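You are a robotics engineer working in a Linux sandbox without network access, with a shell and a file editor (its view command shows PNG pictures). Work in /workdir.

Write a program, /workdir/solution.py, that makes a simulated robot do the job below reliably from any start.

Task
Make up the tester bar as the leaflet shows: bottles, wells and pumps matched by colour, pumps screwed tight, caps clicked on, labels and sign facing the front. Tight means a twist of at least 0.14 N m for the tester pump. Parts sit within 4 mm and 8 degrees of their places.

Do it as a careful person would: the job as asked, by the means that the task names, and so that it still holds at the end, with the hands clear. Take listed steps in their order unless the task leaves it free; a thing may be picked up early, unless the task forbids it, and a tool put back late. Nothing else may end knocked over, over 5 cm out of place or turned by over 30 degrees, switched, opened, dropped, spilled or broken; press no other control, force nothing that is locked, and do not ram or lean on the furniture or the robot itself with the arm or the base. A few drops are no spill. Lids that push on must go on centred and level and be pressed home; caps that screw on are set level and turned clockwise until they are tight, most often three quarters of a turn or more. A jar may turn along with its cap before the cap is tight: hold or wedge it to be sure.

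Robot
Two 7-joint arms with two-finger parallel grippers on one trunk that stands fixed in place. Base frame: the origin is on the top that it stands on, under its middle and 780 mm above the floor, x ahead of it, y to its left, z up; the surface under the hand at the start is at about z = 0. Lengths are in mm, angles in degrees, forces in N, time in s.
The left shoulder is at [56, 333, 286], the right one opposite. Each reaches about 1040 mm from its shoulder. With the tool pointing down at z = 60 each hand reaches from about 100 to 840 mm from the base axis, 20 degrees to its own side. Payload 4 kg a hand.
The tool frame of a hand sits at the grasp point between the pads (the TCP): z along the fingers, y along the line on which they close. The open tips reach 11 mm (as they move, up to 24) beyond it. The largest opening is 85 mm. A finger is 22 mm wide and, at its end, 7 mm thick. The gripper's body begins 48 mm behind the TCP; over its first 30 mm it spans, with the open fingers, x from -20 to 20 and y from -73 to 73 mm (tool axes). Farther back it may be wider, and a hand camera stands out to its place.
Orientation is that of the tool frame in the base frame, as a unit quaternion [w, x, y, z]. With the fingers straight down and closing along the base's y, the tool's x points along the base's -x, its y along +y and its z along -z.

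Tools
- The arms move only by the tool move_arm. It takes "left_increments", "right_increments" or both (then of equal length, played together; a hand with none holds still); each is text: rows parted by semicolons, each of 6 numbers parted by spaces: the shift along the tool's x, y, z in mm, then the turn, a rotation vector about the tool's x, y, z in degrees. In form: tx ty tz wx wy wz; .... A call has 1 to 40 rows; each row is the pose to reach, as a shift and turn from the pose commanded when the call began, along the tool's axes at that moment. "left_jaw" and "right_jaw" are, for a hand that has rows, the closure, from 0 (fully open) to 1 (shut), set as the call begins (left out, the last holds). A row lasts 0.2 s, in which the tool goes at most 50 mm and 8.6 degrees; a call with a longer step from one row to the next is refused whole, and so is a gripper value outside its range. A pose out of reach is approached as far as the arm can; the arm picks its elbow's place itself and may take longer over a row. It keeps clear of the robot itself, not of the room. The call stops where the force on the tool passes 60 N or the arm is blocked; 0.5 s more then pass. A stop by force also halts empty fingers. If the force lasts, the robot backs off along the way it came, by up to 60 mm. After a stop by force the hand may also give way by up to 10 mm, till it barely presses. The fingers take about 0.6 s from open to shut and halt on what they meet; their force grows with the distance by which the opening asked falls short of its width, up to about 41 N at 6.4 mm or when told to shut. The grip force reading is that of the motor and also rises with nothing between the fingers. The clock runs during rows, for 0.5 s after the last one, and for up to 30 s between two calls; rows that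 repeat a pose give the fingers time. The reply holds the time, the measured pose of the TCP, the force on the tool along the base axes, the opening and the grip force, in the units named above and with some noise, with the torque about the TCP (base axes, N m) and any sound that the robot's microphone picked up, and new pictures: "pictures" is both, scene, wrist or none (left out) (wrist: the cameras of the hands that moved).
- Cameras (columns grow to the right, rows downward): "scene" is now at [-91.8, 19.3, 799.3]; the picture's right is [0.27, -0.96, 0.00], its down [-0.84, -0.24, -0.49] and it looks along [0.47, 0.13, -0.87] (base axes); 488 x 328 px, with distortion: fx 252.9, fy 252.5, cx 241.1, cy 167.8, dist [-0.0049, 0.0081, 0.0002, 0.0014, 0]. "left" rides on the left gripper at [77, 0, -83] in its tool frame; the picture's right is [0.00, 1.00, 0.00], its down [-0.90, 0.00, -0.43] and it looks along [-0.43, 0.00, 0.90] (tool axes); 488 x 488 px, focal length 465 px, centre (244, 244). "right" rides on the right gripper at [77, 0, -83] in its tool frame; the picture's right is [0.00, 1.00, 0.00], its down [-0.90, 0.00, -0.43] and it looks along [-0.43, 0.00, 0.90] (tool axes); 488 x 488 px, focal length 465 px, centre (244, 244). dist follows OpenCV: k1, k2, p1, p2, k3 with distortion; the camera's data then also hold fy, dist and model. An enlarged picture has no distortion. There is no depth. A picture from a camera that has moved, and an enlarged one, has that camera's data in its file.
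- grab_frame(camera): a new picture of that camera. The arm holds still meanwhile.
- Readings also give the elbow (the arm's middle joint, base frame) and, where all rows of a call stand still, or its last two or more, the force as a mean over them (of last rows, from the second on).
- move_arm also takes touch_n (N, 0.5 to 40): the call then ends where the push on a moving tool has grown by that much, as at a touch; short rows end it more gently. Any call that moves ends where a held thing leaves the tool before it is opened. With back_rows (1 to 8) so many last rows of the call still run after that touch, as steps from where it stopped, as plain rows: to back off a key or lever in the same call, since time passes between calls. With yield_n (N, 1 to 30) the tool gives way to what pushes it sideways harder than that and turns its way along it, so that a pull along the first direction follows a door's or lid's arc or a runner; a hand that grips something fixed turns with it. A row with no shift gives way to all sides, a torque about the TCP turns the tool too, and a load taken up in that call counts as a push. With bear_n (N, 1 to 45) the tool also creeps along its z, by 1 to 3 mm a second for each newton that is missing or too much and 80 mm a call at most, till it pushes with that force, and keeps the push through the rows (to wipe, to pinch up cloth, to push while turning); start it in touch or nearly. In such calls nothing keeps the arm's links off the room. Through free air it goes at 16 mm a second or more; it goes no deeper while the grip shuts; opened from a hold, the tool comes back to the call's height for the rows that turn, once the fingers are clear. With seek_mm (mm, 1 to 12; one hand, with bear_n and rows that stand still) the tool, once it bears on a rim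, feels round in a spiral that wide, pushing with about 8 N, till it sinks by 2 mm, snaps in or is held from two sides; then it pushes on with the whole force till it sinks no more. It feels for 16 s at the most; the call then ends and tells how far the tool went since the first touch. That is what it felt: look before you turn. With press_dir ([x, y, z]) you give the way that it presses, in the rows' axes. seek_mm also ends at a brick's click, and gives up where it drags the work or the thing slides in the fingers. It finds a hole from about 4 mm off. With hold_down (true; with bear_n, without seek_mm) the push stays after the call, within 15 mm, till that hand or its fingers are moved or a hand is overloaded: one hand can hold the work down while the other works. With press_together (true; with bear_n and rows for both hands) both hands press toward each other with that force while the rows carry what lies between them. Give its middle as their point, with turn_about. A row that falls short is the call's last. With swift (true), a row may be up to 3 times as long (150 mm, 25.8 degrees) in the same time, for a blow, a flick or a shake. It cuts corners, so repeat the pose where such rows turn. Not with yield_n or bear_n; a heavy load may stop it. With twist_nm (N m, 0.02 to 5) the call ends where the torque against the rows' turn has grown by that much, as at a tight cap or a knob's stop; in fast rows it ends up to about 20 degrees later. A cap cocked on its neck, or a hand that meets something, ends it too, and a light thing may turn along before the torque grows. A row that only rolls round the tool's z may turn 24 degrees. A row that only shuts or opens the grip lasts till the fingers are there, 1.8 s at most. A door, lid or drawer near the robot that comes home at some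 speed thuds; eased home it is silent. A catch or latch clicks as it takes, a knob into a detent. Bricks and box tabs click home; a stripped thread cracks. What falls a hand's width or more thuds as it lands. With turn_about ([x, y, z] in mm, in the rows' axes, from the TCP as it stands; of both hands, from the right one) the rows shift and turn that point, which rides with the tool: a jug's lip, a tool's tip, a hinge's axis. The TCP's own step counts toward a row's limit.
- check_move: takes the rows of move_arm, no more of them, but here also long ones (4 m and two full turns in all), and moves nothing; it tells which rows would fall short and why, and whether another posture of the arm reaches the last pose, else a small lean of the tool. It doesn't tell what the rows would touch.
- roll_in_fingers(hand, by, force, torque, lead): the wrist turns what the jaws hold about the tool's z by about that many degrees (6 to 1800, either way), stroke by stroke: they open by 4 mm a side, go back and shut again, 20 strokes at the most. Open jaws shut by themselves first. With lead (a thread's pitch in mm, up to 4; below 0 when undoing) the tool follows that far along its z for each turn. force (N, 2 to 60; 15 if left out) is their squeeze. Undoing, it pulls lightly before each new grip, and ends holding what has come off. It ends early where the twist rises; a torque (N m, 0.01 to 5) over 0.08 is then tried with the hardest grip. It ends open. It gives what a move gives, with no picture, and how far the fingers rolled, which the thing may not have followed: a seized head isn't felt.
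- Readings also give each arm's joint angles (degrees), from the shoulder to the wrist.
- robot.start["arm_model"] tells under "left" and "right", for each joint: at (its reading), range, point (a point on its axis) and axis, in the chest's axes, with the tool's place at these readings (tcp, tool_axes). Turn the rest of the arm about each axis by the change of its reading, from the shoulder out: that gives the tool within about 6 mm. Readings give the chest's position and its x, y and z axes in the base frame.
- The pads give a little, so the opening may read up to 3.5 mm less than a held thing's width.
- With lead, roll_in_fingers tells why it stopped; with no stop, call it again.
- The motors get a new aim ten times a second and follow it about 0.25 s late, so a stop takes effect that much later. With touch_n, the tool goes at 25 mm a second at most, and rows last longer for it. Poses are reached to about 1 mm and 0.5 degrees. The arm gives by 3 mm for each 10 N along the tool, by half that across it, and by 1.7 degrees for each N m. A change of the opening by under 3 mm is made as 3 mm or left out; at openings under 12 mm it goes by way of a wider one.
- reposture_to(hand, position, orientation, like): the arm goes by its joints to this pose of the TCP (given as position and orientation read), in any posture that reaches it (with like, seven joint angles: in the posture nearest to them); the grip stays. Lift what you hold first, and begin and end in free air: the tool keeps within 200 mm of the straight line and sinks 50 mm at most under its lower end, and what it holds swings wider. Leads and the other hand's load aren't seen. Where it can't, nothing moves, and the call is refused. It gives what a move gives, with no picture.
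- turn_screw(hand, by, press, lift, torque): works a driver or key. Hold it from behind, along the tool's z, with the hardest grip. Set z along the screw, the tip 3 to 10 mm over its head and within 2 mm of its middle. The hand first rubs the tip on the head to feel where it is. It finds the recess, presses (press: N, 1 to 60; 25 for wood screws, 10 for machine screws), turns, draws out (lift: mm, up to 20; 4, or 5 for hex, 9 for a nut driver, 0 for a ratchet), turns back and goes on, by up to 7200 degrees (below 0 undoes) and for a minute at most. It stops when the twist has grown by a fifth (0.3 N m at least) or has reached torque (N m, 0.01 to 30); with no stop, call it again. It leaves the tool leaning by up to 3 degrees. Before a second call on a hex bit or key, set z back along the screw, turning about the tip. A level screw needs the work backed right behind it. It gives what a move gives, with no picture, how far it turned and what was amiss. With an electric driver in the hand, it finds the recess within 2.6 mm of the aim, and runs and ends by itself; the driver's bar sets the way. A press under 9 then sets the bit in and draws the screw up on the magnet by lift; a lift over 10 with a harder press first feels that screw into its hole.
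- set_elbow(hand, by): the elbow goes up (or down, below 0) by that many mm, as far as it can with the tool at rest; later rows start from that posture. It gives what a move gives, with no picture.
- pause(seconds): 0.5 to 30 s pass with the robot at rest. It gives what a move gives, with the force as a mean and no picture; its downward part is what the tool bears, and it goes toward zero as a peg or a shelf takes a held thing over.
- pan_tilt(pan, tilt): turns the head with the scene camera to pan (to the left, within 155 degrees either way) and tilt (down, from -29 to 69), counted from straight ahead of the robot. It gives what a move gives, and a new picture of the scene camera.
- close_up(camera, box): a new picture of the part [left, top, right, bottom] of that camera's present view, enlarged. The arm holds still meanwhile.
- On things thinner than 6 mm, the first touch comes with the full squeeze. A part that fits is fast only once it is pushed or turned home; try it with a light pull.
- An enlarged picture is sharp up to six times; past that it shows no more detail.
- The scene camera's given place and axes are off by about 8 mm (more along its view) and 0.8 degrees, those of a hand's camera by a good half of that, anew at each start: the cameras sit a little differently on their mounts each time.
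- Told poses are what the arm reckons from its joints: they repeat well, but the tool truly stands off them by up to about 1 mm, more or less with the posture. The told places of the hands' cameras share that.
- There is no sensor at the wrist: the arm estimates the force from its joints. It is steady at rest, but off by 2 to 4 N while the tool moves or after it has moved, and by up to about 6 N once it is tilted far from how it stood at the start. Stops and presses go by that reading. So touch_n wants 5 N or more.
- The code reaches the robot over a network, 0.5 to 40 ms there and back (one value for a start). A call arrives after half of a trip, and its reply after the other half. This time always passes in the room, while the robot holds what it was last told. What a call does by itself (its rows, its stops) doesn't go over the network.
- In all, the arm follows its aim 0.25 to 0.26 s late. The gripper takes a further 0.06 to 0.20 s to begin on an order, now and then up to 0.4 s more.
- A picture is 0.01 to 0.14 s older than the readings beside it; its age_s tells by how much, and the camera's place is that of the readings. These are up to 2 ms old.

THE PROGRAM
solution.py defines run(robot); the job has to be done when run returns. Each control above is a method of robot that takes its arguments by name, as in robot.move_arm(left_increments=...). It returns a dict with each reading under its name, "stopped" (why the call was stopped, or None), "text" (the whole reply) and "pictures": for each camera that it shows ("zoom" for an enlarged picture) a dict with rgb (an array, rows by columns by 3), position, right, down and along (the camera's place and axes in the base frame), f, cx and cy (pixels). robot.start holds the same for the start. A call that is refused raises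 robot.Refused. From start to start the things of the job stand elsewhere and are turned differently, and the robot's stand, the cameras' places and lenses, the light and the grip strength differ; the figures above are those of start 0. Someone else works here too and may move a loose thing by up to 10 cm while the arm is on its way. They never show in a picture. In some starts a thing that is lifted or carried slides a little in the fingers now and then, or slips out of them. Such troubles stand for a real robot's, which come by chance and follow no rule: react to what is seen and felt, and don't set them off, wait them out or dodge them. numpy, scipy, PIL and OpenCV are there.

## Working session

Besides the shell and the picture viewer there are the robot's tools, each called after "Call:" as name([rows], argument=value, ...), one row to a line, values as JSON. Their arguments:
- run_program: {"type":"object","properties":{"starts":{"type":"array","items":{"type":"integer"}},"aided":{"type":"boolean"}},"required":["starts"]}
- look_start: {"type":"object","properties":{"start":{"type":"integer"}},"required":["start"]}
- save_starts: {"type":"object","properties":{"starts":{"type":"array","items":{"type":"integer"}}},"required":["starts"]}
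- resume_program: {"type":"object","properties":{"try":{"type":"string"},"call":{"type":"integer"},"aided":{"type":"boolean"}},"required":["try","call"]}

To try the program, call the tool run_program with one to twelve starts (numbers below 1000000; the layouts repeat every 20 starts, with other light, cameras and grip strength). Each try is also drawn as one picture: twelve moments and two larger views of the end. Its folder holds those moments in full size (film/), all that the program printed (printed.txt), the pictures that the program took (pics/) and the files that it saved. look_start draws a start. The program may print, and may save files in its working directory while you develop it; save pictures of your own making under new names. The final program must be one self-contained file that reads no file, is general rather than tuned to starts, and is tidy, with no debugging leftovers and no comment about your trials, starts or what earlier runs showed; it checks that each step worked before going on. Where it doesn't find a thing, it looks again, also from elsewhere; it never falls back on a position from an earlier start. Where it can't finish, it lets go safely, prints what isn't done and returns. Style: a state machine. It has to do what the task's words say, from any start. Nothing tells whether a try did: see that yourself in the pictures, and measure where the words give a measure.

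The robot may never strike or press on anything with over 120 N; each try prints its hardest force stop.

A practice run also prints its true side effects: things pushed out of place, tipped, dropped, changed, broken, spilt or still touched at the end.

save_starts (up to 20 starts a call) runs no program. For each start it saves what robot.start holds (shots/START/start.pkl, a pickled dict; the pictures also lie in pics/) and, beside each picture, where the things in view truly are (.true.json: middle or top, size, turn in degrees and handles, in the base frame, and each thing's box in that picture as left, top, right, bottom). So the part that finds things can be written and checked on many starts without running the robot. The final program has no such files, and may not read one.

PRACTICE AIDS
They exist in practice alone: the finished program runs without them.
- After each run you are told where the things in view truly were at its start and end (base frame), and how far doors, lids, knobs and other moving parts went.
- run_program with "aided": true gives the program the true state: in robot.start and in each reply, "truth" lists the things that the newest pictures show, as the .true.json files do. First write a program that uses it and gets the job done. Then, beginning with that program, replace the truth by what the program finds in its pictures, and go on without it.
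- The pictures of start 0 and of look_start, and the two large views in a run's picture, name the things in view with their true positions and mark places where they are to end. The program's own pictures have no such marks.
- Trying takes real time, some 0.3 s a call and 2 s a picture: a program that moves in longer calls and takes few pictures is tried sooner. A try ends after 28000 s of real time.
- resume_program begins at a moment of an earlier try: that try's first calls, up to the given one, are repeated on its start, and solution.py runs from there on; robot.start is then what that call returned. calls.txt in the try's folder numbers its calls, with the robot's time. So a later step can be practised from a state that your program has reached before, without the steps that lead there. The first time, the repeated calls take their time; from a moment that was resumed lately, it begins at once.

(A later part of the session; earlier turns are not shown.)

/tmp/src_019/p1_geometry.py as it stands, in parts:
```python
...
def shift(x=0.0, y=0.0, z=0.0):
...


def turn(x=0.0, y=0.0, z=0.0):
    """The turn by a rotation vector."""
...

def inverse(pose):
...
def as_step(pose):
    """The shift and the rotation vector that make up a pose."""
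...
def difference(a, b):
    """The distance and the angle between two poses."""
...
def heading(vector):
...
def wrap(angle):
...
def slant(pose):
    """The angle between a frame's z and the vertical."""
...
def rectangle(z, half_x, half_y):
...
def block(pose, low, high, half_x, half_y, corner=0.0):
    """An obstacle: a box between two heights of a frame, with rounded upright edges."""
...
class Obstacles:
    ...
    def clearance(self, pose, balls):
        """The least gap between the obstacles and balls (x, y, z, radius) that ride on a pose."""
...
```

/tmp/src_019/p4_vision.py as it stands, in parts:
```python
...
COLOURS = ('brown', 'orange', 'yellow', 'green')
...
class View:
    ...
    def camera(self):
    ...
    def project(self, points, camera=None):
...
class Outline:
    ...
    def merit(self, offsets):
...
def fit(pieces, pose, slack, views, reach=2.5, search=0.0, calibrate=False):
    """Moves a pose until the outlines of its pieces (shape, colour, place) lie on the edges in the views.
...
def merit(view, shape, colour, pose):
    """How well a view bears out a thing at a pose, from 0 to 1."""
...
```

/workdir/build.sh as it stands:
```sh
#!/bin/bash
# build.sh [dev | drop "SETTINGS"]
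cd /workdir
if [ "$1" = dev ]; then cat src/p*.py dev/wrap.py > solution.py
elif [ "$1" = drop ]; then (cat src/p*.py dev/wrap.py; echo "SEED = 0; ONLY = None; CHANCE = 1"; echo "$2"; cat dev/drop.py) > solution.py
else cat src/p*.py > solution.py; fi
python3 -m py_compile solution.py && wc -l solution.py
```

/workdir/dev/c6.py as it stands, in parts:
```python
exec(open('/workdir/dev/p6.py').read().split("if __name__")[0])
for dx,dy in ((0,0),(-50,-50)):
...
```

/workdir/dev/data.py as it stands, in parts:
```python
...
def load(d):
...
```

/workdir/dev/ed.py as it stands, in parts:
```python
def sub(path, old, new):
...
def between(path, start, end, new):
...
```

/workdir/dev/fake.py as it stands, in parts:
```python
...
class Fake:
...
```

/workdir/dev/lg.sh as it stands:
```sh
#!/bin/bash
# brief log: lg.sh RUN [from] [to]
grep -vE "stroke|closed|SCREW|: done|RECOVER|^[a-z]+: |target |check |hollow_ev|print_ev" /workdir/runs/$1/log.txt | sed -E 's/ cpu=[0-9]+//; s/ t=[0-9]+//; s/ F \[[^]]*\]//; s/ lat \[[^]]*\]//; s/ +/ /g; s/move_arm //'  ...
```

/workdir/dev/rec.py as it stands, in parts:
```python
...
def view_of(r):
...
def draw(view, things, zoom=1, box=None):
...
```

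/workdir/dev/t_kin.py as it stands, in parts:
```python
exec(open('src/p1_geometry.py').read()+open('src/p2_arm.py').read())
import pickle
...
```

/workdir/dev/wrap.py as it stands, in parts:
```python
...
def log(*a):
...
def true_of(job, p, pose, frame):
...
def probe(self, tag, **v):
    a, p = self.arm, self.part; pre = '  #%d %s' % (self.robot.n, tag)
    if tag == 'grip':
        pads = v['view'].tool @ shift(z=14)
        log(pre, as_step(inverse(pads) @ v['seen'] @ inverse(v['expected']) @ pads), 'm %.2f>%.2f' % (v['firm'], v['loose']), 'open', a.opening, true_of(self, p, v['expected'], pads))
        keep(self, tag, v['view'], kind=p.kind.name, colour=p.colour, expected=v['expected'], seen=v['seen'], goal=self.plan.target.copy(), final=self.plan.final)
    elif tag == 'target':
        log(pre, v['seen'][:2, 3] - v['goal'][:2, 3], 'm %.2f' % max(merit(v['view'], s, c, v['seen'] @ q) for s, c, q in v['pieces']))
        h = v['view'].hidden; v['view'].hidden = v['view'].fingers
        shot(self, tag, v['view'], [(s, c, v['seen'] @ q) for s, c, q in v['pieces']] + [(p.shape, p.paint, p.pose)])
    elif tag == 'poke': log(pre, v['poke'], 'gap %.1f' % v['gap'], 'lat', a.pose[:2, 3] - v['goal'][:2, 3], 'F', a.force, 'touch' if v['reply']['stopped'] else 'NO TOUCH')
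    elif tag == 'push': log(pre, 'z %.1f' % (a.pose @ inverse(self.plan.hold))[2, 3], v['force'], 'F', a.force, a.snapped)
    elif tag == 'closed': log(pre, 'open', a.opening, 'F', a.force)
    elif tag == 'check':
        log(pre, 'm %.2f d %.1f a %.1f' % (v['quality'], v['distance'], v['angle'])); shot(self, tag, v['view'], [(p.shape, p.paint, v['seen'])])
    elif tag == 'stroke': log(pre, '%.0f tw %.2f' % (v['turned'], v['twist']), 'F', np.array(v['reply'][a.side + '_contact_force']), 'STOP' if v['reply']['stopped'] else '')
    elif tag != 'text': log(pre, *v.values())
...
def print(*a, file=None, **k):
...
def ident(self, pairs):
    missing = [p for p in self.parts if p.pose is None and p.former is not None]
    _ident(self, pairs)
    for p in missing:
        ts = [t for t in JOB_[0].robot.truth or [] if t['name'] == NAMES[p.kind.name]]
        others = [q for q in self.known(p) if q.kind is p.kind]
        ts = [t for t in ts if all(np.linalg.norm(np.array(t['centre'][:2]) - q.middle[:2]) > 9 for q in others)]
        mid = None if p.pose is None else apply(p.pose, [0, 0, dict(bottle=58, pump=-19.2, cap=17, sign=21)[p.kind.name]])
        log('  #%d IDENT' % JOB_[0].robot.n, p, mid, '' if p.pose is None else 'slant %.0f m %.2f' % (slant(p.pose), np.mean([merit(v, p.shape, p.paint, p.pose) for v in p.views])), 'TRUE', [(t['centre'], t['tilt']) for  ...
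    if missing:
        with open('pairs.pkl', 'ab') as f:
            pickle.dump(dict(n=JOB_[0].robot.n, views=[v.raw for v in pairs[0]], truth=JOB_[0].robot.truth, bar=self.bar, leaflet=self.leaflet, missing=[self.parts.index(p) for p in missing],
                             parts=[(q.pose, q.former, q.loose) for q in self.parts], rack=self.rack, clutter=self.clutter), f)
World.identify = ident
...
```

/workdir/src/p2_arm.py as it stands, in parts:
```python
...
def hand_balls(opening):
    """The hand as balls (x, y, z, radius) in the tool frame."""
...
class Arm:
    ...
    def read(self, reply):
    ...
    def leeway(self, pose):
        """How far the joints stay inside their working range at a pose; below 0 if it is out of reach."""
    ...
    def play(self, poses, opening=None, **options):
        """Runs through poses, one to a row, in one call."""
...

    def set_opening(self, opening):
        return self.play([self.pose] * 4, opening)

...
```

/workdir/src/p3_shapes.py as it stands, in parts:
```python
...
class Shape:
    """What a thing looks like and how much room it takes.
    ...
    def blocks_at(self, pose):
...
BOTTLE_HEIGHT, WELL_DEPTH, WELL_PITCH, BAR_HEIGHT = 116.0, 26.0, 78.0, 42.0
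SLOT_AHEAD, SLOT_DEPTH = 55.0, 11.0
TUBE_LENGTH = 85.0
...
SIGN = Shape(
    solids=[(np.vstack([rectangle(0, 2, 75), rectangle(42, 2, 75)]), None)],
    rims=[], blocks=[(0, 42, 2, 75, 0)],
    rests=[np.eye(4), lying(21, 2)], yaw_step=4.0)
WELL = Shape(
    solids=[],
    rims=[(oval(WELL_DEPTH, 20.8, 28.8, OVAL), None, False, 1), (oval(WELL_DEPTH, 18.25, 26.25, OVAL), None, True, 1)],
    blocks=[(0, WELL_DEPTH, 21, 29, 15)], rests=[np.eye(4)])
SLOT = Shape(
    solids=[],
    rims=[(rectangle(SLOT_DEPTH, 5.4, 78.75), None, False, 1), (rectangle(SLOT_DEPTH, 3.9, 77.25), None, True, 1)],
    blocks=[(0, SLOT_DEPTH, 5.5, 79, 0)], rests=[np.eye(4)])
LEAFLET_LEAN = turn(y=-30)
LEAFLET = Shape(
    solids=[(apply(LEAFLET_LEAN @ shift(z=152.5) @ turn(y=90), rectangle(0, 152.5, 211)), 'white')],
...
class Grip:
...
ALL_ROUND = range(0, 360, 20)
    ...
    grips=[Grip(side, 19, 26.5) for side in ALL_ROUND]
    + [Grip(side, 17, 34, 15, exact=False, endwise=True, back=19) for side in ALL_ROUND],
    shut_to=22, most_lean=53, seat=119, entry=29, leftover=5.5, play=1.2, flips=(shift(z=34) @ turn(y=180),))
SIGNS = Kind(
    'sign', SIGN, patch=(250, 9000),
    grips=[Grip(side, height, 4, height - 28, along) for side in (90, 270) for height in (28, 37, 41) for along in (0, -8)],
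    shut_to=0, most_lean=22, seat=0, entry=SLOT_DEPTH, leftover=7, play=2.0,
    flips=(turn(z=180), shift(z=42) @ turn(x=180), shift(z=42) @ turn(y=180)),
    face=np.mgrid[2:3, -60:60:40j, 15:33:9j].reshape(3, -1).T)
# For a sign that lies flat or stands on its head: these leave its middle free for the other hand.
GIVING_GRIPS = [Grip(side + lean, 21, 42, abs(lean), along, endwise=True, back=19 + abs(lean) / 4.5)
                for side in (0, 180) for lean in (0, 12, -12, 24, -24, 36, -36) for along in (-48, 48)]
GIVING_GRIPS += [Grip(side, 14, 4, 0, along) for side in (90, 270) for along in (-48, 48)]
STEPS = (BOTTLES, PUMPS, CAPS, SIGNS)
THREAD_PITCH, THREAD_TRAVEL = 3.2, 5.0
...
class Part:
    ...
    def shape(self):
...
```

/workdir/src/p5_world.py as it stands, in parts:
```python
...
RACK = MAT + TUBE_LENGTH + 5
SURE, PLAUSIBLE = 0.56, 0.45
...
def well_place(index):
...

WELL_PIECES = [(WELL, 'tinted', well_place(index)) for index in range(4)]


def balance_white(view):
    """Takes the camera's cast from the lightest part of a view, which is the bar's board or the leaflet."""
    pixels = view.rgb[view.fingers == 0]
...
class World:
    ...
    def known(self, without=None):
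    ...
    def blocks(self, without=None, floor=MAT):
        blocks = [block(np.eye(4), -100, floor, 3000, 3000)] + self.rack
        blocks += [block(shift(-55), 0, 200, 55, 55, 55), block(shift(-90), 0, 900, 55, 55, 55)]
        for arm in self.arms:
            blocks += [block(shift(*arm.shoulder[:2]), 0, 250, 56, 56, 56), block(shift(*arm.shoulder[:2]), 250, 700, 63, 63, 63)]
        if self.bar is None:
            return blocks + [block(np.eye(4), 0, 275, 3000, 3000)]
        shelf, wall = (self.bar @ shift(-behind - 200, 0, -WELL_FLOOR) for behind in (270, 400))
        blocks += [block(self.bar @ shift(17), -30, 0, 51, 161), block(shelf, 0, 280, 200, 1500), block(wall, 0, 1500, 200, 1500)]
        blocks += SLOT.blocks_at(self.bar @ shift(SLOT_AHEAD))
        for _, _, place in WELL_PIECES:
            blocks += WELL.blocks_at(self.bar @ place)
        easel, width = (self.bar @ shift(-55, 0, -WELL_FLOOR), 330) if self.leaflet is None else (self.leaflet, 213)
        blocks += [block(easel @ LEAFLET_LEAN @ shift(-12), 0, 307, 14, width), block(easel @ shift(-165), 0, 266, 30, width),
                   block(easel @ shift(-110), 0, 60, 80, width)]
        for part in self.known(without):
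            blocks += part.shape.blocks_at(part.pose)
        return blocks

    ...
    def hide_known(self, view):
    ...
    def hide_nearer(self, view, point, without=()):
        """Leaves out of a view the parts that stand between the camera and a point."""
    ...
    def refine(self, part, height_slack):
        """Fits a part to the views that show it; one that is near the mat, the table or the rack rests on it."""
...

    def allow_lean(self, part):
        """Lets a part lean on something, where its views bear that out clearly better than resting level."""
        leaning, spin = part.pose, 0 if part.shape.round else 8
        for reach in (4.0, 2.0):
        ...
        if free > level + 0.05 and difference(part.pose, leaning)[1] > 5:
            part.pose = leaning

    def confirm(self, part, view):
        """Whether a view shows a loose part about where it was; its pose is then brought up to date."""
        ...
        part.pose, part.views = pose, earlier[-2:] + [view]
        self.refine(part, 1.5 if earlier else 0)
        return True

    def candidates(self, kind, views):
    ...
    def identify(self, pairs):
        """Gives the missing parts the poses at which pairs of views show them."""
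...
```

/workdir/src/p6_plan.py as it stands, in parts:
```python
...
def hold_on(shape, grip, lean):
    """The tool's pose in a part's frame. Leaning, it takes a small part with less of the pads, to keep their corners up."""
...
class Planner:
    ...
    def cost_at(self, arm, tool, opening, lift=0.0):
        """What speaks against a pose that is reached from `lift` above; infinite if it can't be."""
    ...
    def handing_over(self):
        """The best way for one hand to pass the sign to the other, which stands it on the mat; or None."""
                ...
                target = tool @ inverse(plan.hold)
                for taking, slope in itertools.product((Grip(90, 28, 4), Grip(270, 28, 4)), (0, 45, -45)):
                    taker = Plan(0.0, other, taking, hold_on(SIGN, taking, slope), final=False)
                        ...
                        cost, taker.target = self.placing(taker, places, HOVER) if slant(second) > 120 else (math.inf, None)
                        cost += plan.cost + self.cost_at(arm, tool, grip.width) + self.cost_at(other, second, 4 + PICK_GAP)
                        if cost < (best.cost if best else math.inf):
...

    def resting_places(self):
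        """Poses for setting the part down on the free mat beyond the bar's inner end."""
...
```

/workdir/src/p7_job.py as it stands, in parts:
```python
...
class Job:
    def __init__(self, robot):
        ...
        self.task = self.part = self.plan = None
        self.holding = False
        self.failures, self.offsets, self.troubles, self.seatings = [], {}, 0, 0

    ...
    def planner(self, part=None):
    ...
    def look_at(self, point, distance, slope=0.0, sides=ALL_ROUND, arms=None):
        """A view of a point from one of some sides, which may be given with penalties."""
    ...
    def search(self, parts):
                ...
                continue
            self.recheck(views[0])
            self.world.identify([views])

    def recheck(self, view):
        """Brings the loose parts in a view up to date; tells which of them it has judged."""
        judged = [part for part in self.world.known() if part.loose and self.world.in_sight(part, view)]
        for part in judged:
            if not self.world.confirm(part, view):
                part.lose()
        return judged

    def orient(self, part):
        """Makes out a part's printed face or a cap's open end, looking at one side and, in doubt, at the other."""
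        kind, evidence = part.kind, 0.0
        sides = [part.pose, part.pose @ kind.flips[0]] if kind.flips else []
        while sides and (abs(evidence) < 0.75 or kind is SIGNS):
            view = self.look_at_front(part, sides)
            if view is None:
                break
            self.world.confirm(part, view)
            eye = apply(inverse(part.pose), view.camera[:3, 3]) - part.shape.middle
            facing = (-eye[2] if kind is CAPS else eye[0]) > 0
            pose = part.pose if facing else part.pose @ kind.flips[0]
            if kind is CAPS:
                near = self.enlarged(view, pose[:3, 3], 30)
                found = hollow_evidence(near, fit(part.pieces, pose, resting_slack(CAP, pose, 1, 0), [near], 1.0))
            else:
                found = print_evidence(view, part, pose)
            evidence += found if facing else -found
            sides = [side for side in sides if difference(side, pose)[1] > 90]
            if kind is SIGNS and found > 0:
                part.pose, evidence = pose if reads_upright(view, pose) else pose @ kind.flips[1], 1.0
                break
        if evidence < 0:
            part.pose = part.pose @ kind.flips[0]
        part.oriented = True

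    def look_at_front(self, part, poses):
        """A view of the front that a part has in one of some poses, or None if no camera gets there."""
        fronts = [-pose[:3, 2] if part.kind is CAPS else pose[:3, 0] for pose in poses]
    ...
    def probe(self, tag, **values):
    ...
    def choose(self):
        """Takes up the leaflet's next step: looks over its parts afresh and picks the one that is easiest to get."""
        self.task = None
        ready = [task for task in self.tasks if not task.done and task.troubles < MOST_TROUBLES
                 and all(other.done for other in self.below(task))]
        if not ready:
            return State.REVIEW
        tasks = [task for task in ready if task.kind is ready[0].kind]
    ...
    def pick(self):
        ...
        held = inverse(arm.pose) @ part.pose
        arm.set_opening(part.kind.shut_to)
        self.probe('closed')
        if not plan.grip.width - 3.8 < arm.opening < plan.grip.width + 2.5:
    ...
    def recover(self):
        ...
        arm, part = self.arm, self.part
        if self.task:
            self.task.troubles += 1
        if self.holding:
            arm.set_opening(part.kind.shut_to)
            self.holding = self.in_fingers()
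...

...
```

```bash
cd /workdir && for s in 0 8 2; do echo "== $s"; dev/lg.sh 020_start$s 6 45 | cut -c1-170; done
```

```text
== 0
#93 PICK left red sign at [245.1 574.5 29. ] slant 0 w4.28 cost 20 lean 0/0 side 90/90 STAGE well None
 #106 way 0 130
 FORCED DROP red sign foot at [247.5 554.8 58.2]
TROUBLE #109 carry dropped
 #122 IDENT red sign [226.5 547.6 10. ] slant 90 m 0.82 TRUE [([225.0, 548.0, 17.0], 111)]
#126 PICK left red sign at [226.6 547.7 10. ] slant 90 w42.21 cost 6 lean 0/45 side 90/-180 STAGE well None
TROUBLE #136 pick the fingers did not close well on the red sign
 #153 IDENT brown bottle [318.9 616. 66. ] slant 0 m 0.65 TRUE [([319.0, 617.0, 66.0], 0)]
 #153 IDENT orange bottle [396.9 612.4 66. ] slant 0 m 0.70 TRUE [([397.0, 613.0, 66.0], 0)]
 #153 IDENT yellow bottle [325.4 526.1 66. ] slant 0 m 0.74 TRUE [([326.0, 527.0, 66.0], 0)]
 #153 IDENT green bottle [400.6 524.3 66. ] slant 0 m 0.70 TRUE [([401.0, 525.0, 66.0], 0)]
 #153 IDENT red sign [220.1 547.4 29. ] slant 0 m 0.89 TRUE [([221.0, 548.0, 29.0], 180)]
#162 PICK left red sign at [224.3 549.6 29. ] slant 180 w4.14 cost 19 lean 45/45 side 91/-90 STAGE well None
 #175 way 0 220
#178 HAND_OVER 
 #190 way 55.0 242
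 #195 grip [ 0. 0. 0. 0. -0. 0.] m 0.86>0.94 open 3.9 TRUE [-0.9 0.6 1. ] tilt 0
 #196 poke [0. 0.] gap 1.6 touch
#214 PICK right red sign at [245.6 -10.3 29. ] slant 0 w4.28 cost 1 lean 0/0 side 135/90 final well None
 #227 way 55.0 110
 FORCED DROP red sign foot at [212.9 59.2 57.3]
TROUBLE #230 carry dropped
 #243 IDENT red sign [210.5 67.6 29. ] slant 0 m 0.72 TRUE [([210.0, 66.0, 29.0], 0)]
#247 PICK right red sign at [210.2 67.1 29. ] slant 0 w4.28 cost 1 lean 0/0 side 124/90 final well None
 #258 way 55.0 120
 #263 grip [ 0. 0. 0. 0. -0. -0.] m 0.66>0.61 open 3.9 TRUE [-1. 0.1 -0.4] tilt 0
 #264 poke [0. 0.] gap 11.3 touch
 #268 poke [1. 1.6] gap 11.6 touch
 #272 poke [-1. -1.6] gap 0.6 touch
#277 REVIEW 
#277 FINISH 
The tester bar is made up.
END calls 284 pics 39 []
== 8
 #95 IDENT red sign [194.4 575.8 29. ] slant 0 m 0.74 TRUE [([195.0, 575.0, 29.0], 0)]
#104 PICK left red sign at [195.3 574.9 29. ] slant 0 w4.28 cost 39 lean 0/0 side 90/-90 STAGE well None
 FORCED DROP red sign foot at [291.9 70. 310. ]
 #129 heard: thud
TROUBLE #129 carry dropped
 #141 IDENT red sign [257.2 39.7 10. ] slant 90 m 0.89 TRUE [([258.0, 39.0, 10.0], 92)]
#145 PICK left red sign at [257.3 39.5 10. ] slant 90 w42.21 cost 5 lean 0/45 side -95/-180 STAGE well None
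 #156 way 55.0 195
#160 HAND_OVER 
 #172 way 55.0 196
 #177 grip [ 0. 0. -0. 0. 0. -0.] m 0.66>0.65 open 4.0 TRUE [-0.7 -0. -0.5] tilt 0
 #178 poke [0. 0.] gap -0.6 touch
#191 PICK right red sign at [196. -10.4 29. ] slant 0 w4.28 cost 10 lean 15/15 side 135/-90 final well None
 #204 way 0 140
 FORCED DROP red sign foot at [217. 80.3 79. ]
TROUBLE #207 carry dropped
 #220 IDENT red sign [230.8 82.8 20.4] slant 83 m 0.90 TRUE [([230.0, 83.0, 22.0], 85)]
TROUBLE #224 choose no sign can be got for its place
TROUBLE #229 choose no sign can be got for its place
#230 REVIEW 
#230 FINISH 
Not done: sign
END calls 235 pics 32 ['sign']
== 2
#96 PICK left red sign at [245.4 524.4 29. ] slant 0 w4.28 cost 22 lean 0/0 side -90/-90 STAGE well None
 #107 way 0 130
 FORCED DROP red sign foot at [250.4 496.3 68.1]
TROUBLE #110 carry dropped
 #123 IDENT red sign [252.5 484.6 44.8] slant 0 m 0.71 TRUE [([252.0, 485.0, 41.0], 0)]
#132 PICK left red sign at [249.7 485.8 44.8] slant 0 w4.28 cost 23 lean 0/0 side -91/-90 STAGE well None
 #146 way 0 130
 FORCED DROP red sign foot at [256.3 442.3 77.5]
TROUBLE #149 carry dropped
 #163 IDENT red sign [257.6 446. 52.9] slant 0 m 0.82 TRUE [([257.0, 443.0, 38.0], 7)]
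#173 PICK left red sign at [265.8 438.2 52.9] slant 180 w4.14 cost 30 lean 45/45 side 84/-90 STAGE well None
TROUBLE #179 pick the red sign is no longer where it was
 #193 IDENT red sign [257. 443.7 29. ] slant 180 m 0.84 TRUE [([257.0, 443.0, 38.0], 7)]
#203 PICK right red sign at [252.7 441.7 29. ] slant 0 w4.28 cost 18 lean 15/15 side 84/90 final well None
TROUBLE #217 pick the red sign is no longer where it was
 #236 IDENT red sign [257.1 443.3 49.4] slant 0 m 0.76 TRUE [([257.0, 443.0, 38.0], 7)]
#246 PICK right red sign at [250.9 442.5 49.4] slant 0 w4.28 cost 20 lean 22/22 side 92/90 final well None
 #268 way 55.0 110
 #273 grip [-7.5 -0.1 18.9 0. -0. -0. ] m 0.63>0.92 open 4.0 TRUE [-4.7 -0. 10.3] tilt 7
 #276 grip [-0. -0. 0. 0. 0. -0.] m 0.93>0.90 open 4.0 TRUE [ 2.1 0.6 -8.8] tilt 7
 #283 poke [0. 0.] gap 0.0 touch
#294 REVIEW 
#294 FINISH 
The tester bar is made up.
END calls 299 pics 42 []
```

```bash
cd /workdir && cat > dev/pairs.py <<'E'
exec(open('/workdir/dev/pics.py').read())
def pairs_of(run):
    out=[]
    with open('/workdir/runs/%s/pairs.pkl'%run,'rb') as f:
        while True:
            try: out.append(pickle.load(f))
            except EOFError: return out
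def restore(r):
    job=Job(Fake(0)); w=job.world; w.bar,w.leaflet,w.rack,w.clutter=r['bar'],r['leaflet'],r['rack'],r['clutter']; w.colours=list(COLOURS)
    for p,(pose,former,loose) in zip(w.parts,r['parts']): p.pose,p.former,p.loose=pose,former,loose
    for k,t in enumerate(job.tasks):
        if t.well is not None:
            t.part=next((p for p in w.parts if p.kind is t.kind and not p.loose and np.linalg.norm((p.pose-w.bar@well_place(t.well))[:2,3])<9),None)
    return job,[view_of(v) for v in r['views']]
E
cat > dev/c7.py <<'E'
exec(open('/workdir/dev/pairs.py').read())
ims=[]
for run,k in (('020_start0',0),('020_start8',-1),('020_start2',1)):
    r=pairs_of(run)[k]; job,views=restore(r); p=job.world.parts[12]
    for v in views:
        c=v.project(p.middle).astype(int); x0,y0=np.clip(c-110,0,268)
        ims.append(draw(v,[(SIGN,'red',p.pose)],1.5,(x0,y0,220,220)))
    if run=='020_start8':
        P=job.planner(p); print(p.pose, len(P.resting_places()))
        for arm in job.arms:
          for g in GIVING_GRIPS[:28]:
            for lean in (90,-90):
                t=p.pose@hold_on(SIGN,g,lean)
                if slant(t)>165:
                    b=hand_balls(58); print(arm.side,g.side,g.along,lean,'leeway %.0f tips %.1f rest %.1f'%(arm.leeway(t),P.solid.clearance(t,b[b[:,2]>-15]),P.solid.clearance(t,b[b[:,2]<=-15]))) if arm.side=='left' else 0
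cv2.imwrite('/tmp/a.png',np.vstack([np.hstack(ims[0::2]),np.hstack(ims[1::2])])[:,:,::-1])
E
python3 dev/c7.py
```

```text
[[ -0.    0.7  -0.7 246.1]
 [ -0.2   0.7   0.7  68.6]
 [  1.    0.2   0.1  17.7]
 [  0.    0.    0.    1. ]] 6
left 0 -48 90 leeway 21 tips 2.8 rest 31.7
left 0 -48 -90 leeway 21 tips 2.8 rest 31.7
left 0 48 90 leeway 17 tips -3.5 rest 5.7
left 0 48 -90 leeway 17 tips -3.5 rest 5.7
left 12 -48 90 leeway 15 tips 6.3 rest 35.1
left 12 -48 -90 leeway 15 tips 6.3 rest 35.1
left 12 48 90 leeway 16 tips -1.7 rest 0.5
left 12 48 -90 leeway 16 tips -1.7 rest -1.4
```

View /tmp/a.png

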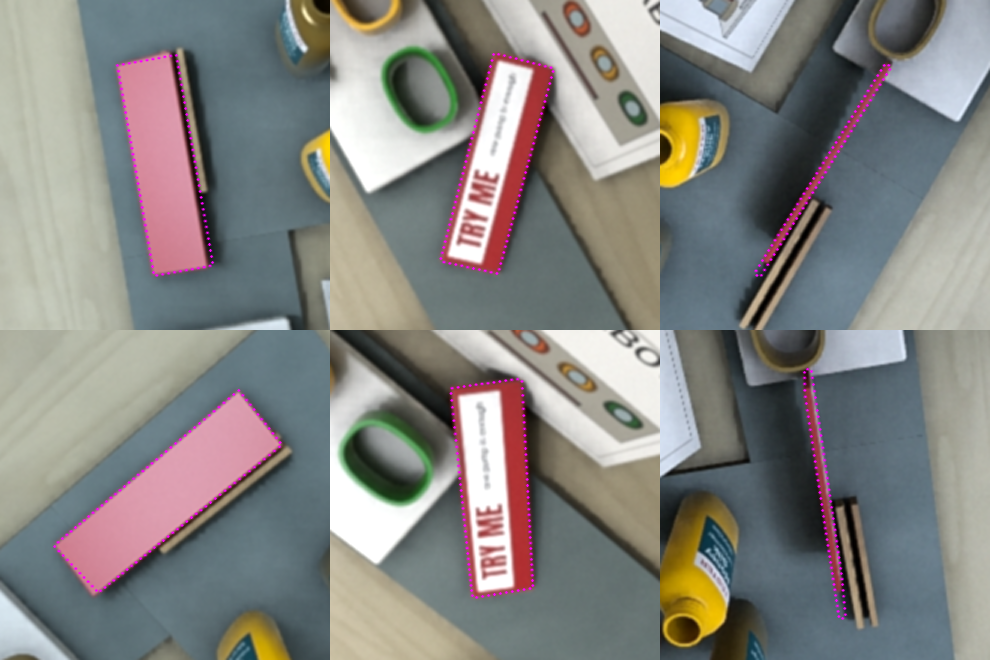

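```bash
cd /workdir && python3 - <<'E'
exec(open('/workdir/dev/pairs.py').read())
r=pairs_of('020_start8')[-1]
for t in r['truth']:
    if t['name'] in ('tester bar','kit board','tester pump','tester sign'): print({k:v for k,v in t.items() if k not in ('box',)})
job,views=restore(r); w=job.world
for hx,hy,cx in ((50,160,17),):
    B=Shape(solids=[(np.vstack([rectangle(-16,hx,hy),rectangle(0,hx,hy)]),'white')],rims=[],blocks=[(-16,0,hx,hy,0)],rests=[np.eye(4)])
    ims=[draw(v,[(B,'white',w.bar@shift(cx))],1) for v in views]
cv2.imwrite('/tmp/a.png',np.hstack(ims)[:,:,::-1])
E
```

```text
{'name': 'tester sign', 'centre': [230.0, 83.0, 22.0], 'size': [150.0, 4.0, 42.0], 'yaw': 46.0, 'tilt': 85, 'foot_top_z': [8.0, 36.0]}
{'name': 'tester pump', 'centre': [390.0, -171.0, 79.0], 'size': [30.0, 30.0, 131.0], 'yaw': -90.0, 'tilt': 0, 'foot_top_z': [13.0, 144.0]}
{'name': 'tester pump', 'centre': [320.0, -171.0, 79.0], 'size': [30.0, 30.0, 131.0], 'yaw': -90.0, 'tilt': 0, 'foot_top_z': [13.0, 144.0]}
{'name': 'tester pump', 'centre': [390.0, -241.0, 79.0], 'size': [30.0, 30.0, 131.0], 'yaw': -90.0, 'tilt': 0, 'foot_top_z': [13.0, 144.0]}
{'name': 'tester pump', 'centre': [320.0, -241.0, 79.0], 'size': [30.0, 30.0, 131.0], 'yaw': -90.0, 'tilt': 0, 'foot_top_z': [13.0, 144.0]}
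```

View /tmp/a.png

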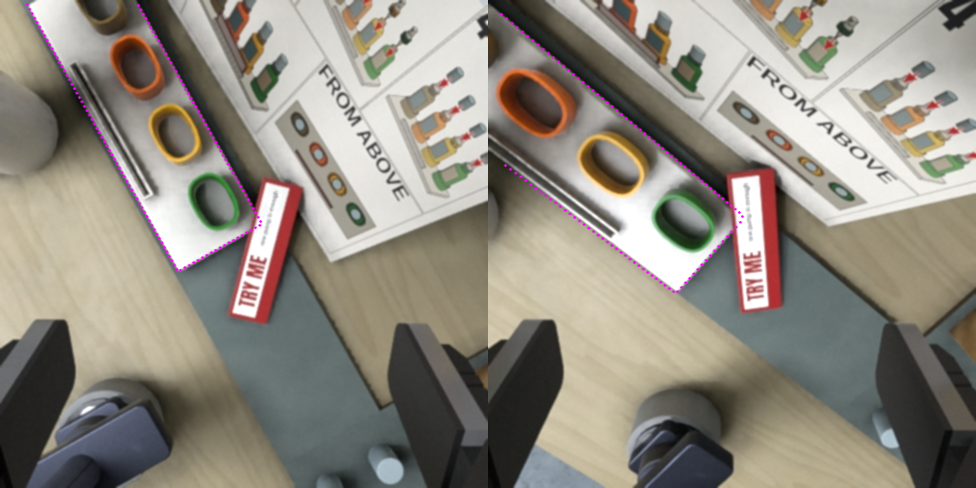

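```bash
cd /workdir && cat > /tmp/e5.py <<'E'
exec(open('/workdir/dev/ed.py').read())
sub('src/p3_shapes.py', "LEAFLET_LEAN = turn(y=-30)\n", '''BOARD = Shape(
    solids=[(np.vstack([rectangle(-16, 50, 160), rectangle(0, 50, 160)]), 'white')],
    rims=[], blocks=[(-16, 0, 51, 161, 0)], rests=[np.eye(4)])
LEAFLET_LEAN = turn(y=-30)
''')
sub('src/p3_shapes.py', "SLOT_AHEAD, SLOT_DEPTH = 55.0, 11.0", "BOARD_AHEAD, SLOT_AHEAD, SLOT_DEPTH = 17.0, 55.0, 11.0")
between('src/p3_shapes.py', "# For a sign that lies flat", 'STEPS = (', '''# For passing a sign that lies flat or stands on its head from one hand to the other.
GIVING_GRIPS = [Grip(side + lean, 21, 42, abs(lean) + (along != -48 and along != 48) * 4, along, endwise=True, back=19 + abs(lean) / 4.5)
                for side in (0, 180) for lean in (0, 12, -12, 24, -24, 36, -36) for along in (-62, -48, -20, 20, 48, 62)]
GIVING_GRIPS += [Grip(side, 14, 4, 0, along) for side in (90, 270) for along in (-48, 48)]
TAKING_GRIPS = [Grip(side, 28, 4, abs(along) / 5, along) for side in (90, 270) for along in (0, -30, 30)]
'''.replace("(along != -48 and along != 48) * 4", "4 * (abs(along) != 48)"))
W='src/p5_world.py'
s=open('/workdir/'+W).read().replace('self.rack', 'self.fixtures'); open('/workdir/'+W,'w').write(s)
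sub(W, "blocks += [block(self.bar @ shift(17), -30, 0, 51, 161), block(shelf, 0, 280, 200, 1500), block(wall, 0, 1500, 200, 1500)]\n        blocks += SLOT.blocks_at(self.bar @ shift(SLOT_AHEAD))\n        for _, _, place in WELL_PIECES:\n            blocks += WELL.blocks_at(self.bar @ place)\n",
 "blocks += [block(shelf, 0, 280, 200, 1500), block(wall, 0, 1500, 200, 1500)]\n        for shape, _, place in BAR_PIECES:\n            blocks += shape.blocks_at(self.bar @ place)\n")
sub(W, "for index in range(4)]\n\n\ndef balance_white", "for index in range(4)]\nBAR_PIECES = [(BOARD, 'white', shift(BOARD_AHEAD)), (SLOT, 'white', shift(SLOT_AHEAD))] + WELL_PIECES\n\n\ndef balance_white")
sub(W, '''        self.refine(part, 1.5 if earlier else 0)
        return True
''', '''        if part.former is None:
            self.refine(part, 1.5 if earlier else 0)
        return True
''')
between(W, '    def allow_lean(self, part):', '    def confirm(', '''    def allow_lean(self, part, tips=(0,)):
        """Lets a part lean on something, where its views bear that out better than resting level."""
        def support(pose):
            return np.mean(sorted(merit(view, part.shape, part.paint, pose) for view in part.views)[-3:])

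        middle, leaning = shift(*part.shape.middle), []
        for tip in tips:
            pose = part.pose @ middle @ turn(y=tip) @ inverse(middle)
            for reach, search in ((4.0, 8.0), (2.0, 0.0)):
                pose = fit(part.pieces, pose, (pose @ middle, (6, 6, 6, 8, 8, 0 if part.shape.round else 8)), part.views, reach, search)
            leaning.append(pose)
        best = max(leaning, key=support)
        distance, angle = difference(part.pose @ middle, best @ middle)
        if support(best) > support(part.pose) + 0.03 and (distance > 2.5 or angle > 3):
            part.pose = best

''')
sub(W, '''                        self.fixtures.append(block(shift(*seen.pose[:2, 3]), 0, min(seen.pose[2, 3], RACK), 38, 38))
''', '''                        self.fixtures.append(block(shift(*seen.pose[:2, 3]), 0, min(seen.pose[2, 3], RACK), 38, 38))
                    if kind is SIGNS and slant(seen.pose) < 5 and part.former is None:  # its holder
                        self.fixtures.append(block(seen.pose, 0, 12, 7.5, 52))
''')
sub('src/p6_plan.py', "for taking, slope in itertools.product((Grip(90, 28, 4), Grip(270, 28, 4)), (0, 45, -45)):", "for taking, slope in itertools.product(TAKING_GRIPS, (0, 45, -45)):")
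sub('src/p6_plan.py', "cost += plan.cost + self.cost_at(arm, tool, grip.width) +", "cost += plan.cost + taking.penalty + self.cost_at(arm, tool, grip.width) +")
J='src/p7_job.py'
sub(J, '''            self.recheck(views[0])
            self.world.identify([views])
''', '''            self.recheck(views[0])
            missing = [part for part in self.world.parts if part.pose is None]
            self.world.identify([views])
            for part in missing:
                if part.pose is not None:
                    self.examine(part)

    def examine(self, part):
        """Looks closely from two more sides at a part that has turned up, for it may lean on something."""
        for _ in range(2):
            taken = [heading(view.camera[:3, 3] - part.middle) for view in part.views[1:]]
            sides = {side: 20 - min(abs(wrap(side - other)) for other in taken) / 6 for side in ALL_ROUND}
            try:
                part.views.append(self.look_at(part.middle, 290, 26, sides))
            except Trouble:
                break
        for view in part.views:
            self.world.hide_nearer(view, part.middle, [part])
        self.world.refine(part, 5)
        self.world.allow_lean(part, (0, 20, -20))
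        self.probe('examined', part=part)

    def relocate_bar(self):
        """The bar stands on a loose board: after a trouble, it may have been shifted with all that is on it."""
        world, bar = self.world, self.world.bar
        views = [self.look_at(bar[:3, 3], 450)]
        world.hide_known(views[0])
        for search in (14, 3):
            bar = fit(BAR_PIECES, bar, (bar, (8, 8, 0, 0, 0, 2)), views, 2.0, search)
        before, after = (np.mean([merit(views[0], shape, paint, pose @ place) for shape, paint, place in BAR_PIECES[:2]])
                         for pose in (self.bars[self.arm], bar))
        distance, angle = difference(self.bars[self.arm], bar)
        self.probe('bar', before=round(before, 2), after=round(after, 2), distance=round(distance, 1), angle=round(angle, 2))
        if distance + 2 * angle > 4 and after > max(before + 0.1, PLAUSIBLE):
            moved = bar @ inverse(self.bars[self.arm])
            world.bar, self.bars = moved @ world.bar, {arm: moved @ pose for arm, pose in self.bars.items()}
            for part in world.known():
                part.pose, part.views = moved @ part.pose, []
''')
sub(J, '''        self.task = None
        ready =''', '''        self.task = None
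        if self.shaken:
            self.shaken = False
            self.relocate_bar()
        ready =''')
sub(J, "        self.holding = False\n        self.failures", "        self.holding = self.shaken = False\n        self.failures")
sub(J, '''        if self.task:
            self.task.troubles += 1
''', '''        if self.task:
            self.task.troubles += 1
            self.shaken = True
''')
sub(J, "        arm.set_opening(part.kind.shut_to)\n        self.probe('closed')", "        arm.set_opening(part.kind.shut_to, yield_n=12)\n        self.probe('closed', moved=as_step(inverse(tool) @ arm.pose))")
sub('src/p2_arm.py', "    def set_opening(self, opening):\n        return self.play([self.pose] * 4, opening)", "    def set_opening(self, opening, **options):\n        return self.play([self.pose] * 4, opening, **options)")
sub('dev/wrap.py', "elif tag == 'closed': log(pre, 'open', a.opening, 'F', a.force)", """elif tag == 'closed': log(pre, 'open', a.opening, 'F', a.force, v['moved'])
    elif tag == 'examined':
        q = v['part']; log(pre, q, q.middle, 'slant %.0f' % slant(q.pose), 'm', [round(merit(w, q.shape, q.paint, q.pose), 2) for w in q.views], true_of(self, q, q.pose, np.eye(4)))
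        with open('exam.pkl', 'ab') as f: pickle.dump(dict(n=self.robot.n, views=[w.raw for w in q.views], truth=self.robot.truth, pose=q.pose, kind=q.kind.name, colour=q.colour), f)""")
s=open('/workdir/dev/wrap.py').read().replace('rack=self.rack','rack=self.fixtures'); open('/workdir/dev/wrap.py','w').write(s)
for f in ('dev/p6.py','dev/pairs.py'):
    s=open('/workdir/'+f).read().replace('w.rack','w.fixtures'); open('/workdir/'+f,'w').write(s)
E
python3 /tmp/e5.py && cat > dev/c8.py <<'E'
exec(open('/workdir/dev/pairs.py').read())
for run,k in (('020_start0',0),('020_start8',-1),('020_start2',0),('020_start2',1),('020_start2',2)):
    r=pairs_of(run)[k]; job,views=restore(r); w=job.world; p=w.parts[12]; p.views=views; t0=time.time()
    w.allow_lean(p,(0,20,-20)); t=[t for t in r['truth'] if t['name']=='tester sign'][0]
    print(p.middle, '%.0f'%slant(p.pose), t['centre'], t['tilt'], '%.1fs'%(time.time()-t0), end=' '); t0=time.time(); b=job.planner(p).handing_over(); print(b and (round(b.cost), b.grip.side, b.grip.along, b.taker.grip.along), '%.1fs'%(time.time()-t0))
E
python3 dev/c8.py;  python3 dev/c6.py | sed -E 's/penalty=[0-9.]+, //; s/exact=True, //; s/array//g; s/height.*along/along/; s/endwise=//; s/\[False, False, False\]//' | cut -c1-70 | tail -6
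```

```text
[226.5 547.6  10. ] 90 [225.0, 548.0, 17.0] 111 0.2s (6, 180, -48, 0) 0.4s
[230.8  82.8  20.4] 83 [230.0, 83.0, 22.0] 85 0.2s (33, 0, -20, 30) 0.9s
[252.5 484.6  44.8] 0 [252.0, 485.0, 41.0] 0 0.2s None 0.0s
[257.6 446.   52.9] 0 [257.0, 443.0, 38.0] 7 0.2s None 0.0s
[257.  443.7  29. ] 180 [257.0, 443.0, 38.0] 7 0.2s (28, 270, -48, 0) 0.2s
up0  1.0 ('left', 33, Grip(side=168, along=-20, True, back=21.66666666
up1  1.0 ('left', 19, Grip(side=12, along=48, True, back=21.6666666666
up2  1.0 ('left', 5, Grip(side=180, along=-48, True, back=19.0), ([318
up3  1.0 ('left', 5, Grip(side=0, along=48, True, back=19.0), ([318. ,
up4  1.0 ('left', 30, Grip(side=168, along=-20, True, back=21.66666666
head  1.0 ('left', 21, Grip(side=270, along=-48, False, back=14.0), ([
```

```bash
cd /workdir && ./build.sh drop "ONLY=[(k,w) for k in ('bottle','pump','cap') for w in (1,2)]+[('sign',None)]; DROPS={'bottle':1,'pump':2,'cap':2,'sign':1}"
```

```text
2144 solution.py
```

Call:
run_program(starts=[0,8,16], aided=true)

```text
start 0: the program ran to its end; ended at 1330 s after 844 calls; force stops 0; side effects: hood on the floor; picture: runs/021_start0/film.png
truly, at the start (base frame, mm): tester bottle middle [335.0, 615.0, 66.0], turned -82.0 degrees; tester bottle middle [413.0, 610.0, 66.0], turned -104.0 degrees; tester bottle middle [340.0, 525.0, 66.0], turned -70.0 degrees; tester bottle middle [415.0, 522.0, 66.0], turned -96.0 degrees; tester sign middle [245.0, 575.0, 29.0], turned -90.0 degrees; tester pump middle [440.0, -171.0, 79.0], turned -90.0 degrees; dust cap middle [217.0, -168.0, 25.0], turned 180.0 degrees; tester pump middle [370.0, -171.0, 79.0], turned -90.0 degrees; dust cap middle [217.0, -240.0, 25.0], turned 180.0 degrees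; tester pump middle [440.0, -241.0, 79.0], turned -90.0 degrees; dust cap middle [281.0, -168.0, 25.0], turned 180.0 degrees; tester pump middle [370.0, -241.0, 79.0], turned -90.0 degrees; dust cap middle [281.0, -240.0, 25.0], turned 180.0 degrees; flip lid middle [655.0, 65.0, 265.0], turned to -0.0 degrees (shut 0.0, open 165.0); flip lid middle [655.0, -107.0, 270.0], turned to -0.0 degrees (shut 0.0, open 165.0); conditioner bottle middle [581.0, 158.0, 161.0], turned -89.0 degrees
truly, at the end (base frame, mm): tester bottle middle [335.0, 615.0, 66.0], turned -82.0 degrees; tester bottle middle [260.0, 309.0, 82.0], turned -88.0 degrees; tester bottle middle [260.0, 231.0, 82.0], turned -93.0 degrees; tester bottle middle [415.0, 522.0, 66.0], turned -96.0 degrees; tester sign middle [205.0, 269.0, 45.0], turned -90.0 degrees; tester pump middle [440.0, -171.0, 79.0], turned -90.0 degrees; dust cap middle [14.0, -308.0, -767.0], turned -180.0 degrees; tester pump middle [431.0, -5.0, 15.0], turned 34.0 degrees; dust cap middle [260.0, 231.0, 160.0], turned -139.0 degrees; tester pump middle [260.0, 231.0, 107.0], turned 153.0 degrees; dust cap middle [281.0, -168.0, 25.0], turned 180.0 degrees; tester pump middle [370.0, -241.0, 79.0], turned -90.0 degrees; dust cap middle [281.0, -240.0, 25.0], turned 180.0 degrees; hair towel middle [72.0, 878.0, 29.0], its own corners [[171.0, 935.0, 3.0], [51.0, 852.0, 5.0], [-33.0, 941.0, 3.0], [194.0, 868.0, 9.0]], 19% lying open; lab beaker middle [395.0, 725.0, 48.0], turned 180.0 degrees
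truly, parts that move: flip lid turns from 0 (shut) to 165 (open) degrees: -0 at the start, -0 to -0 on the way, -0 at the end; flip lid turns from 0 (shut) to 165 (open) degrees: -0 at the start, -0 to -0 on the way, -0 at the end; flip lid turns from 0 (shut) to 165 (open) degrees: -0 at the start, -0 to -0 on the way, -0 at the end; price checker switch slides from 0 (shut) to 14 (open) mm: 0 at the start, 0 to 0 on the way, 0 at the end; flip lid turns from 0 (shut) to 165 (open) degrees: -0 at the start, -0 to -0 on the way, -0 at the end; ticket printer switch slides from 0 (shut) to 14 (open) mm: 0 at the start, 0 to 0 on the way, 0 at the end; print key slides from 0 (shut) to 4 (open) mm: -0 at the start, -0 to -0 on the way, -0 at the end; kitchen scale tare button slides from 0 (shut) to 2 (open) mm: -0 at the start, -0 to -0 on the way, -0 at the end

start 8: the program ran to its end; ended at 2340 s after 1418 calls; force stops 0; side effects: none; picture: runs/021_start8/film.png
truly, at the start (base frame, mm): tester bottle middle [272.0, 605.0, 66.0], turned -171.0 degrees; tester bottle middle [381.0, 607.0, 66.0], turned 21.0 degrees; tester bottle middle [290.0, 525.0, 66.0], turned -70.0 degrees; tester bottle middle [365.0, 522.0, 66.0], turned -96.0 degrees; tester sign middle [195.0, 575.0, 29.0], turned -90.0 degrees; tester pump middle [390.0, -171.0, 79.0], turned -90.0 degrees; dust cap middle [167.0, -168.0, 25.0], turned 180.0 degrees; tester pump middle [320.0, -171.0, 79.0], turned -90.0 degrees; dust cap middle [167.0, -240.0, 25.0], turned 180.0 degrees; tester pump middle [390.0, -241.0, 79.0], turned -90.0 degrees; dust cap middle [231.0, -168.0, 25.0], turned 180.0 degrees; tester pump middle [320.0, -241.0, 79.0], turned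 -90.0 degrees; dust cap middle [246.0, -247.0, 21.0], turned -148.0 degrees; flip lid middle [605.0, 65.0, 265.0], turned to -0.0 degrees (shut 0.0, open 165.0); flip lid middle [605.0, -107.0, 270.0], turned to -0.0 degrees (shut 0.0, open 165.0); conditioner bottle middle [530.0, 142.0, 161.0], turned -90.0 degrees
truly, at the end (base frame, mm): tester bottle middle [272.0, 605.0, 66.0], turned -171.0 degrees; tester bottle middle [211.0, 308.0, 82.0], turned -93.0 degrees; tester bottle middle [289.0, 440.0, 58.0], turned -89.0 degrees; tester bottle middle [365.0, 522.0, 66.0], turned -96.0 degrees; tester sign middle [156.0, 271.0, 45.0], turned -90.0 degrees; tester pump middle [390.0, -171.0, 79.0], turned -90.0 degrees; dust cap middle [233.0, 17.0, 21.0], turned 83.0 degrees; tester pump middle [211.0, 308.0, 107.0], turned -87.0 degrees; dust cap middle [211.0, 308.0, 160.0], turned 61.0 degrees; tester pump middle [390.0, -241.0, 79.0], turned -90.0 degrees; dust cap middle [231.0, -168.0, 25.0], turned 180.0 degrees; tester pump middle [320.0, -241.0, 79.0], turned -90.0 degrees; dust cap middle [244.0, -245.0, 21.0], turned 123.0 degrees; lab beaker middle [345.0, 725.0, 48.0], turned 180.0 degrees; hair towel middle [22.0, 878.0, 29.0], its own corners [[121.0, 935.0, 3.0], [1.0, 852.0, 5.0], [-83.0, 941.0, 3.0], [144.0, 868.0, 9.0]], 19% lying open; conditioner bottle middle [531.0, 584.0, 161.0], turned -94.0 degrees
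truly, parts that move: flip lid turns from 0 (shut) to 165 (open) degrees: -0 at the start, -0 to -0 on the way, -0 at the end; flip lid turns from 0 (shut) to 165 (open) degrees: -0 at the start, -0 to -0 on the way, -0 at the end; flip lid turns from 0 (shut) to 165 (open) degrees: -0 at the start, -0 to -0 on the way, -0 at the end; price checker switch slides from 0 (shut) to 14 (open) mm: 0 at the start, 0 to 0 on the way, 0 at the end; ticket printer switch slides from 0 (shut) to 14 (open) mm: 0 at the start, 0 to 0 on the way, 0 at the end; roll cover turns from 0 (shut) to 110 (open) degrees: -0 at the start, -0 to -0 on the way, -0 at the end; kitchen scale tare button slides from 0 (shut) to 2 (open) mm: -0 at the start, -0 to -0 on the way, -0 at the end; flip lid turns from 0 (shut) to 165 (open) degrees: -0 at the start, -0 to -0 on the way, -0 at the end

start 16: the program ran to its end; ended at 806 s after 471 calls; force stops 0; side effects: none; picture: runs/021_start16/film.png
truly, at the start (base frame, mm): tester bottle middle [335.0, 615.0, 66.0], turned -82.0 degrees; tester bottle middle [413.0, 610.0, 66.0], turned -104.0 degrees; tester bottle middle [340.0, 525.0, 66.0], turned -70.0 degrees; tester bottle middle [415.0, 522.0, 66.0], turned -96.0 degrees; tester sign middle [245.0, 575.0, 29.0], turned -90.0 degrees; tester pump middle [440.0, -171.0, 79.0], turned -90.0 degrees; dust cap middle [217.0, -168.0, 25.0], turned 180.0 degrees; tester pump middle [370.0, -171.0, 79.0], turned -90.0 degrees; dust cap middle [217.0, -240.0, 25.0], turned 180.0 degrees; tester pump middle [440.0, -241.0, 79.0], turned -90.0 degrees; dust cap middle [281.0, -168.0, 25.0], turned 180.0 degrees; tester pump middle [370.0, -241.0, 79.0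], turned -90.0 degrees; dust cap middle [281.0, -240.0, 25.0], turned 180.0 degrees; lab beaker middle [395.0, 725.0, 48.0], turned 180.0 degrees; flip lid middle [655.0, 65.0, 265.0], turned to -0.0 degrees (shut 0.0, open 165.0); flip lid middle [655.0, -181.0, 270.0], turned to -0.0 degrees (shut 0.0, open 165.0)
truly, at the end (base frame, mm): tester bottle middle [335.0, 615.0, 66.0], turned -82.0 degrees; tester bottle middle [260.0, 308.0, 82.0], turned -89.0 degrees; tester bottle middle [317.0, 440.0, 20.0], turned 0.0 degrees; tester bottle middle [415.0, 522.0, 66.0], turned -96.0 degrees; tester sign middle [205.0, 269.0, 45.0], turned -90.0 degrees; tester pump middle [440.0, -171.0, 79.0], turned -90.0 degrees; dust cap middle [217.0, -168.0, 25.0], turned 180.0 degrees; tester pump middle [221.0, 195.0, 49.0], turned 61.0 degrees; dust cap middle [217.0, -240.0, 25.0], turned 180.0 degrees; tester pump middle [440.0, -241.0, 79.0], turned -90.0 degrees; dust cap middle [281.0, -168.0, 25.0], turned 180.0 degrees; tester pump middle [370.0, -241.0, 79.0], turned -90.0 degrees; dust cap middle [281.0, -240.0, 25.0], turned 180.0 degrees; hair towel middle [72.0, 878.0, 29.0], its own corners [[171.0, 935.0, 3.0], [51.0, 852.0, 5.0], [-33.0, 941.0, 3.0], [194.0, 868.0, 9.0]], 19% lying open; lab beaker middle [395.0, 725.0, 48.0], turned 180.0 degrees
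truly, parts that move: flip lid turns from 0 (shut) to 165 (open) degrees: -0 at the start, -0 to -0 on the way, -0 at the end; flip lid turns from 0 (shut) to 165 (open) degrees: -0 at the start, -0 to -0 on the way, -0 at the end; flip lid turns from 0 (shut) to 165 (open) degrees: -0 at the start, -0 to -0 on the way, -0 at the end; print key slides from 0 (shut) to 4 (open) mm: -0 at the start, -0 to -0 on the way, -0 at the end; kitchen scale tare button slides from 0 (shut) to 2 (open) mm: -0 at the start, -0 to -0 on the way, -0 at the end; roll cover turns from 0 (shut) to 110 (open) degrees: -0 at the start, -0 to -0 on the way, -0 at the end
```

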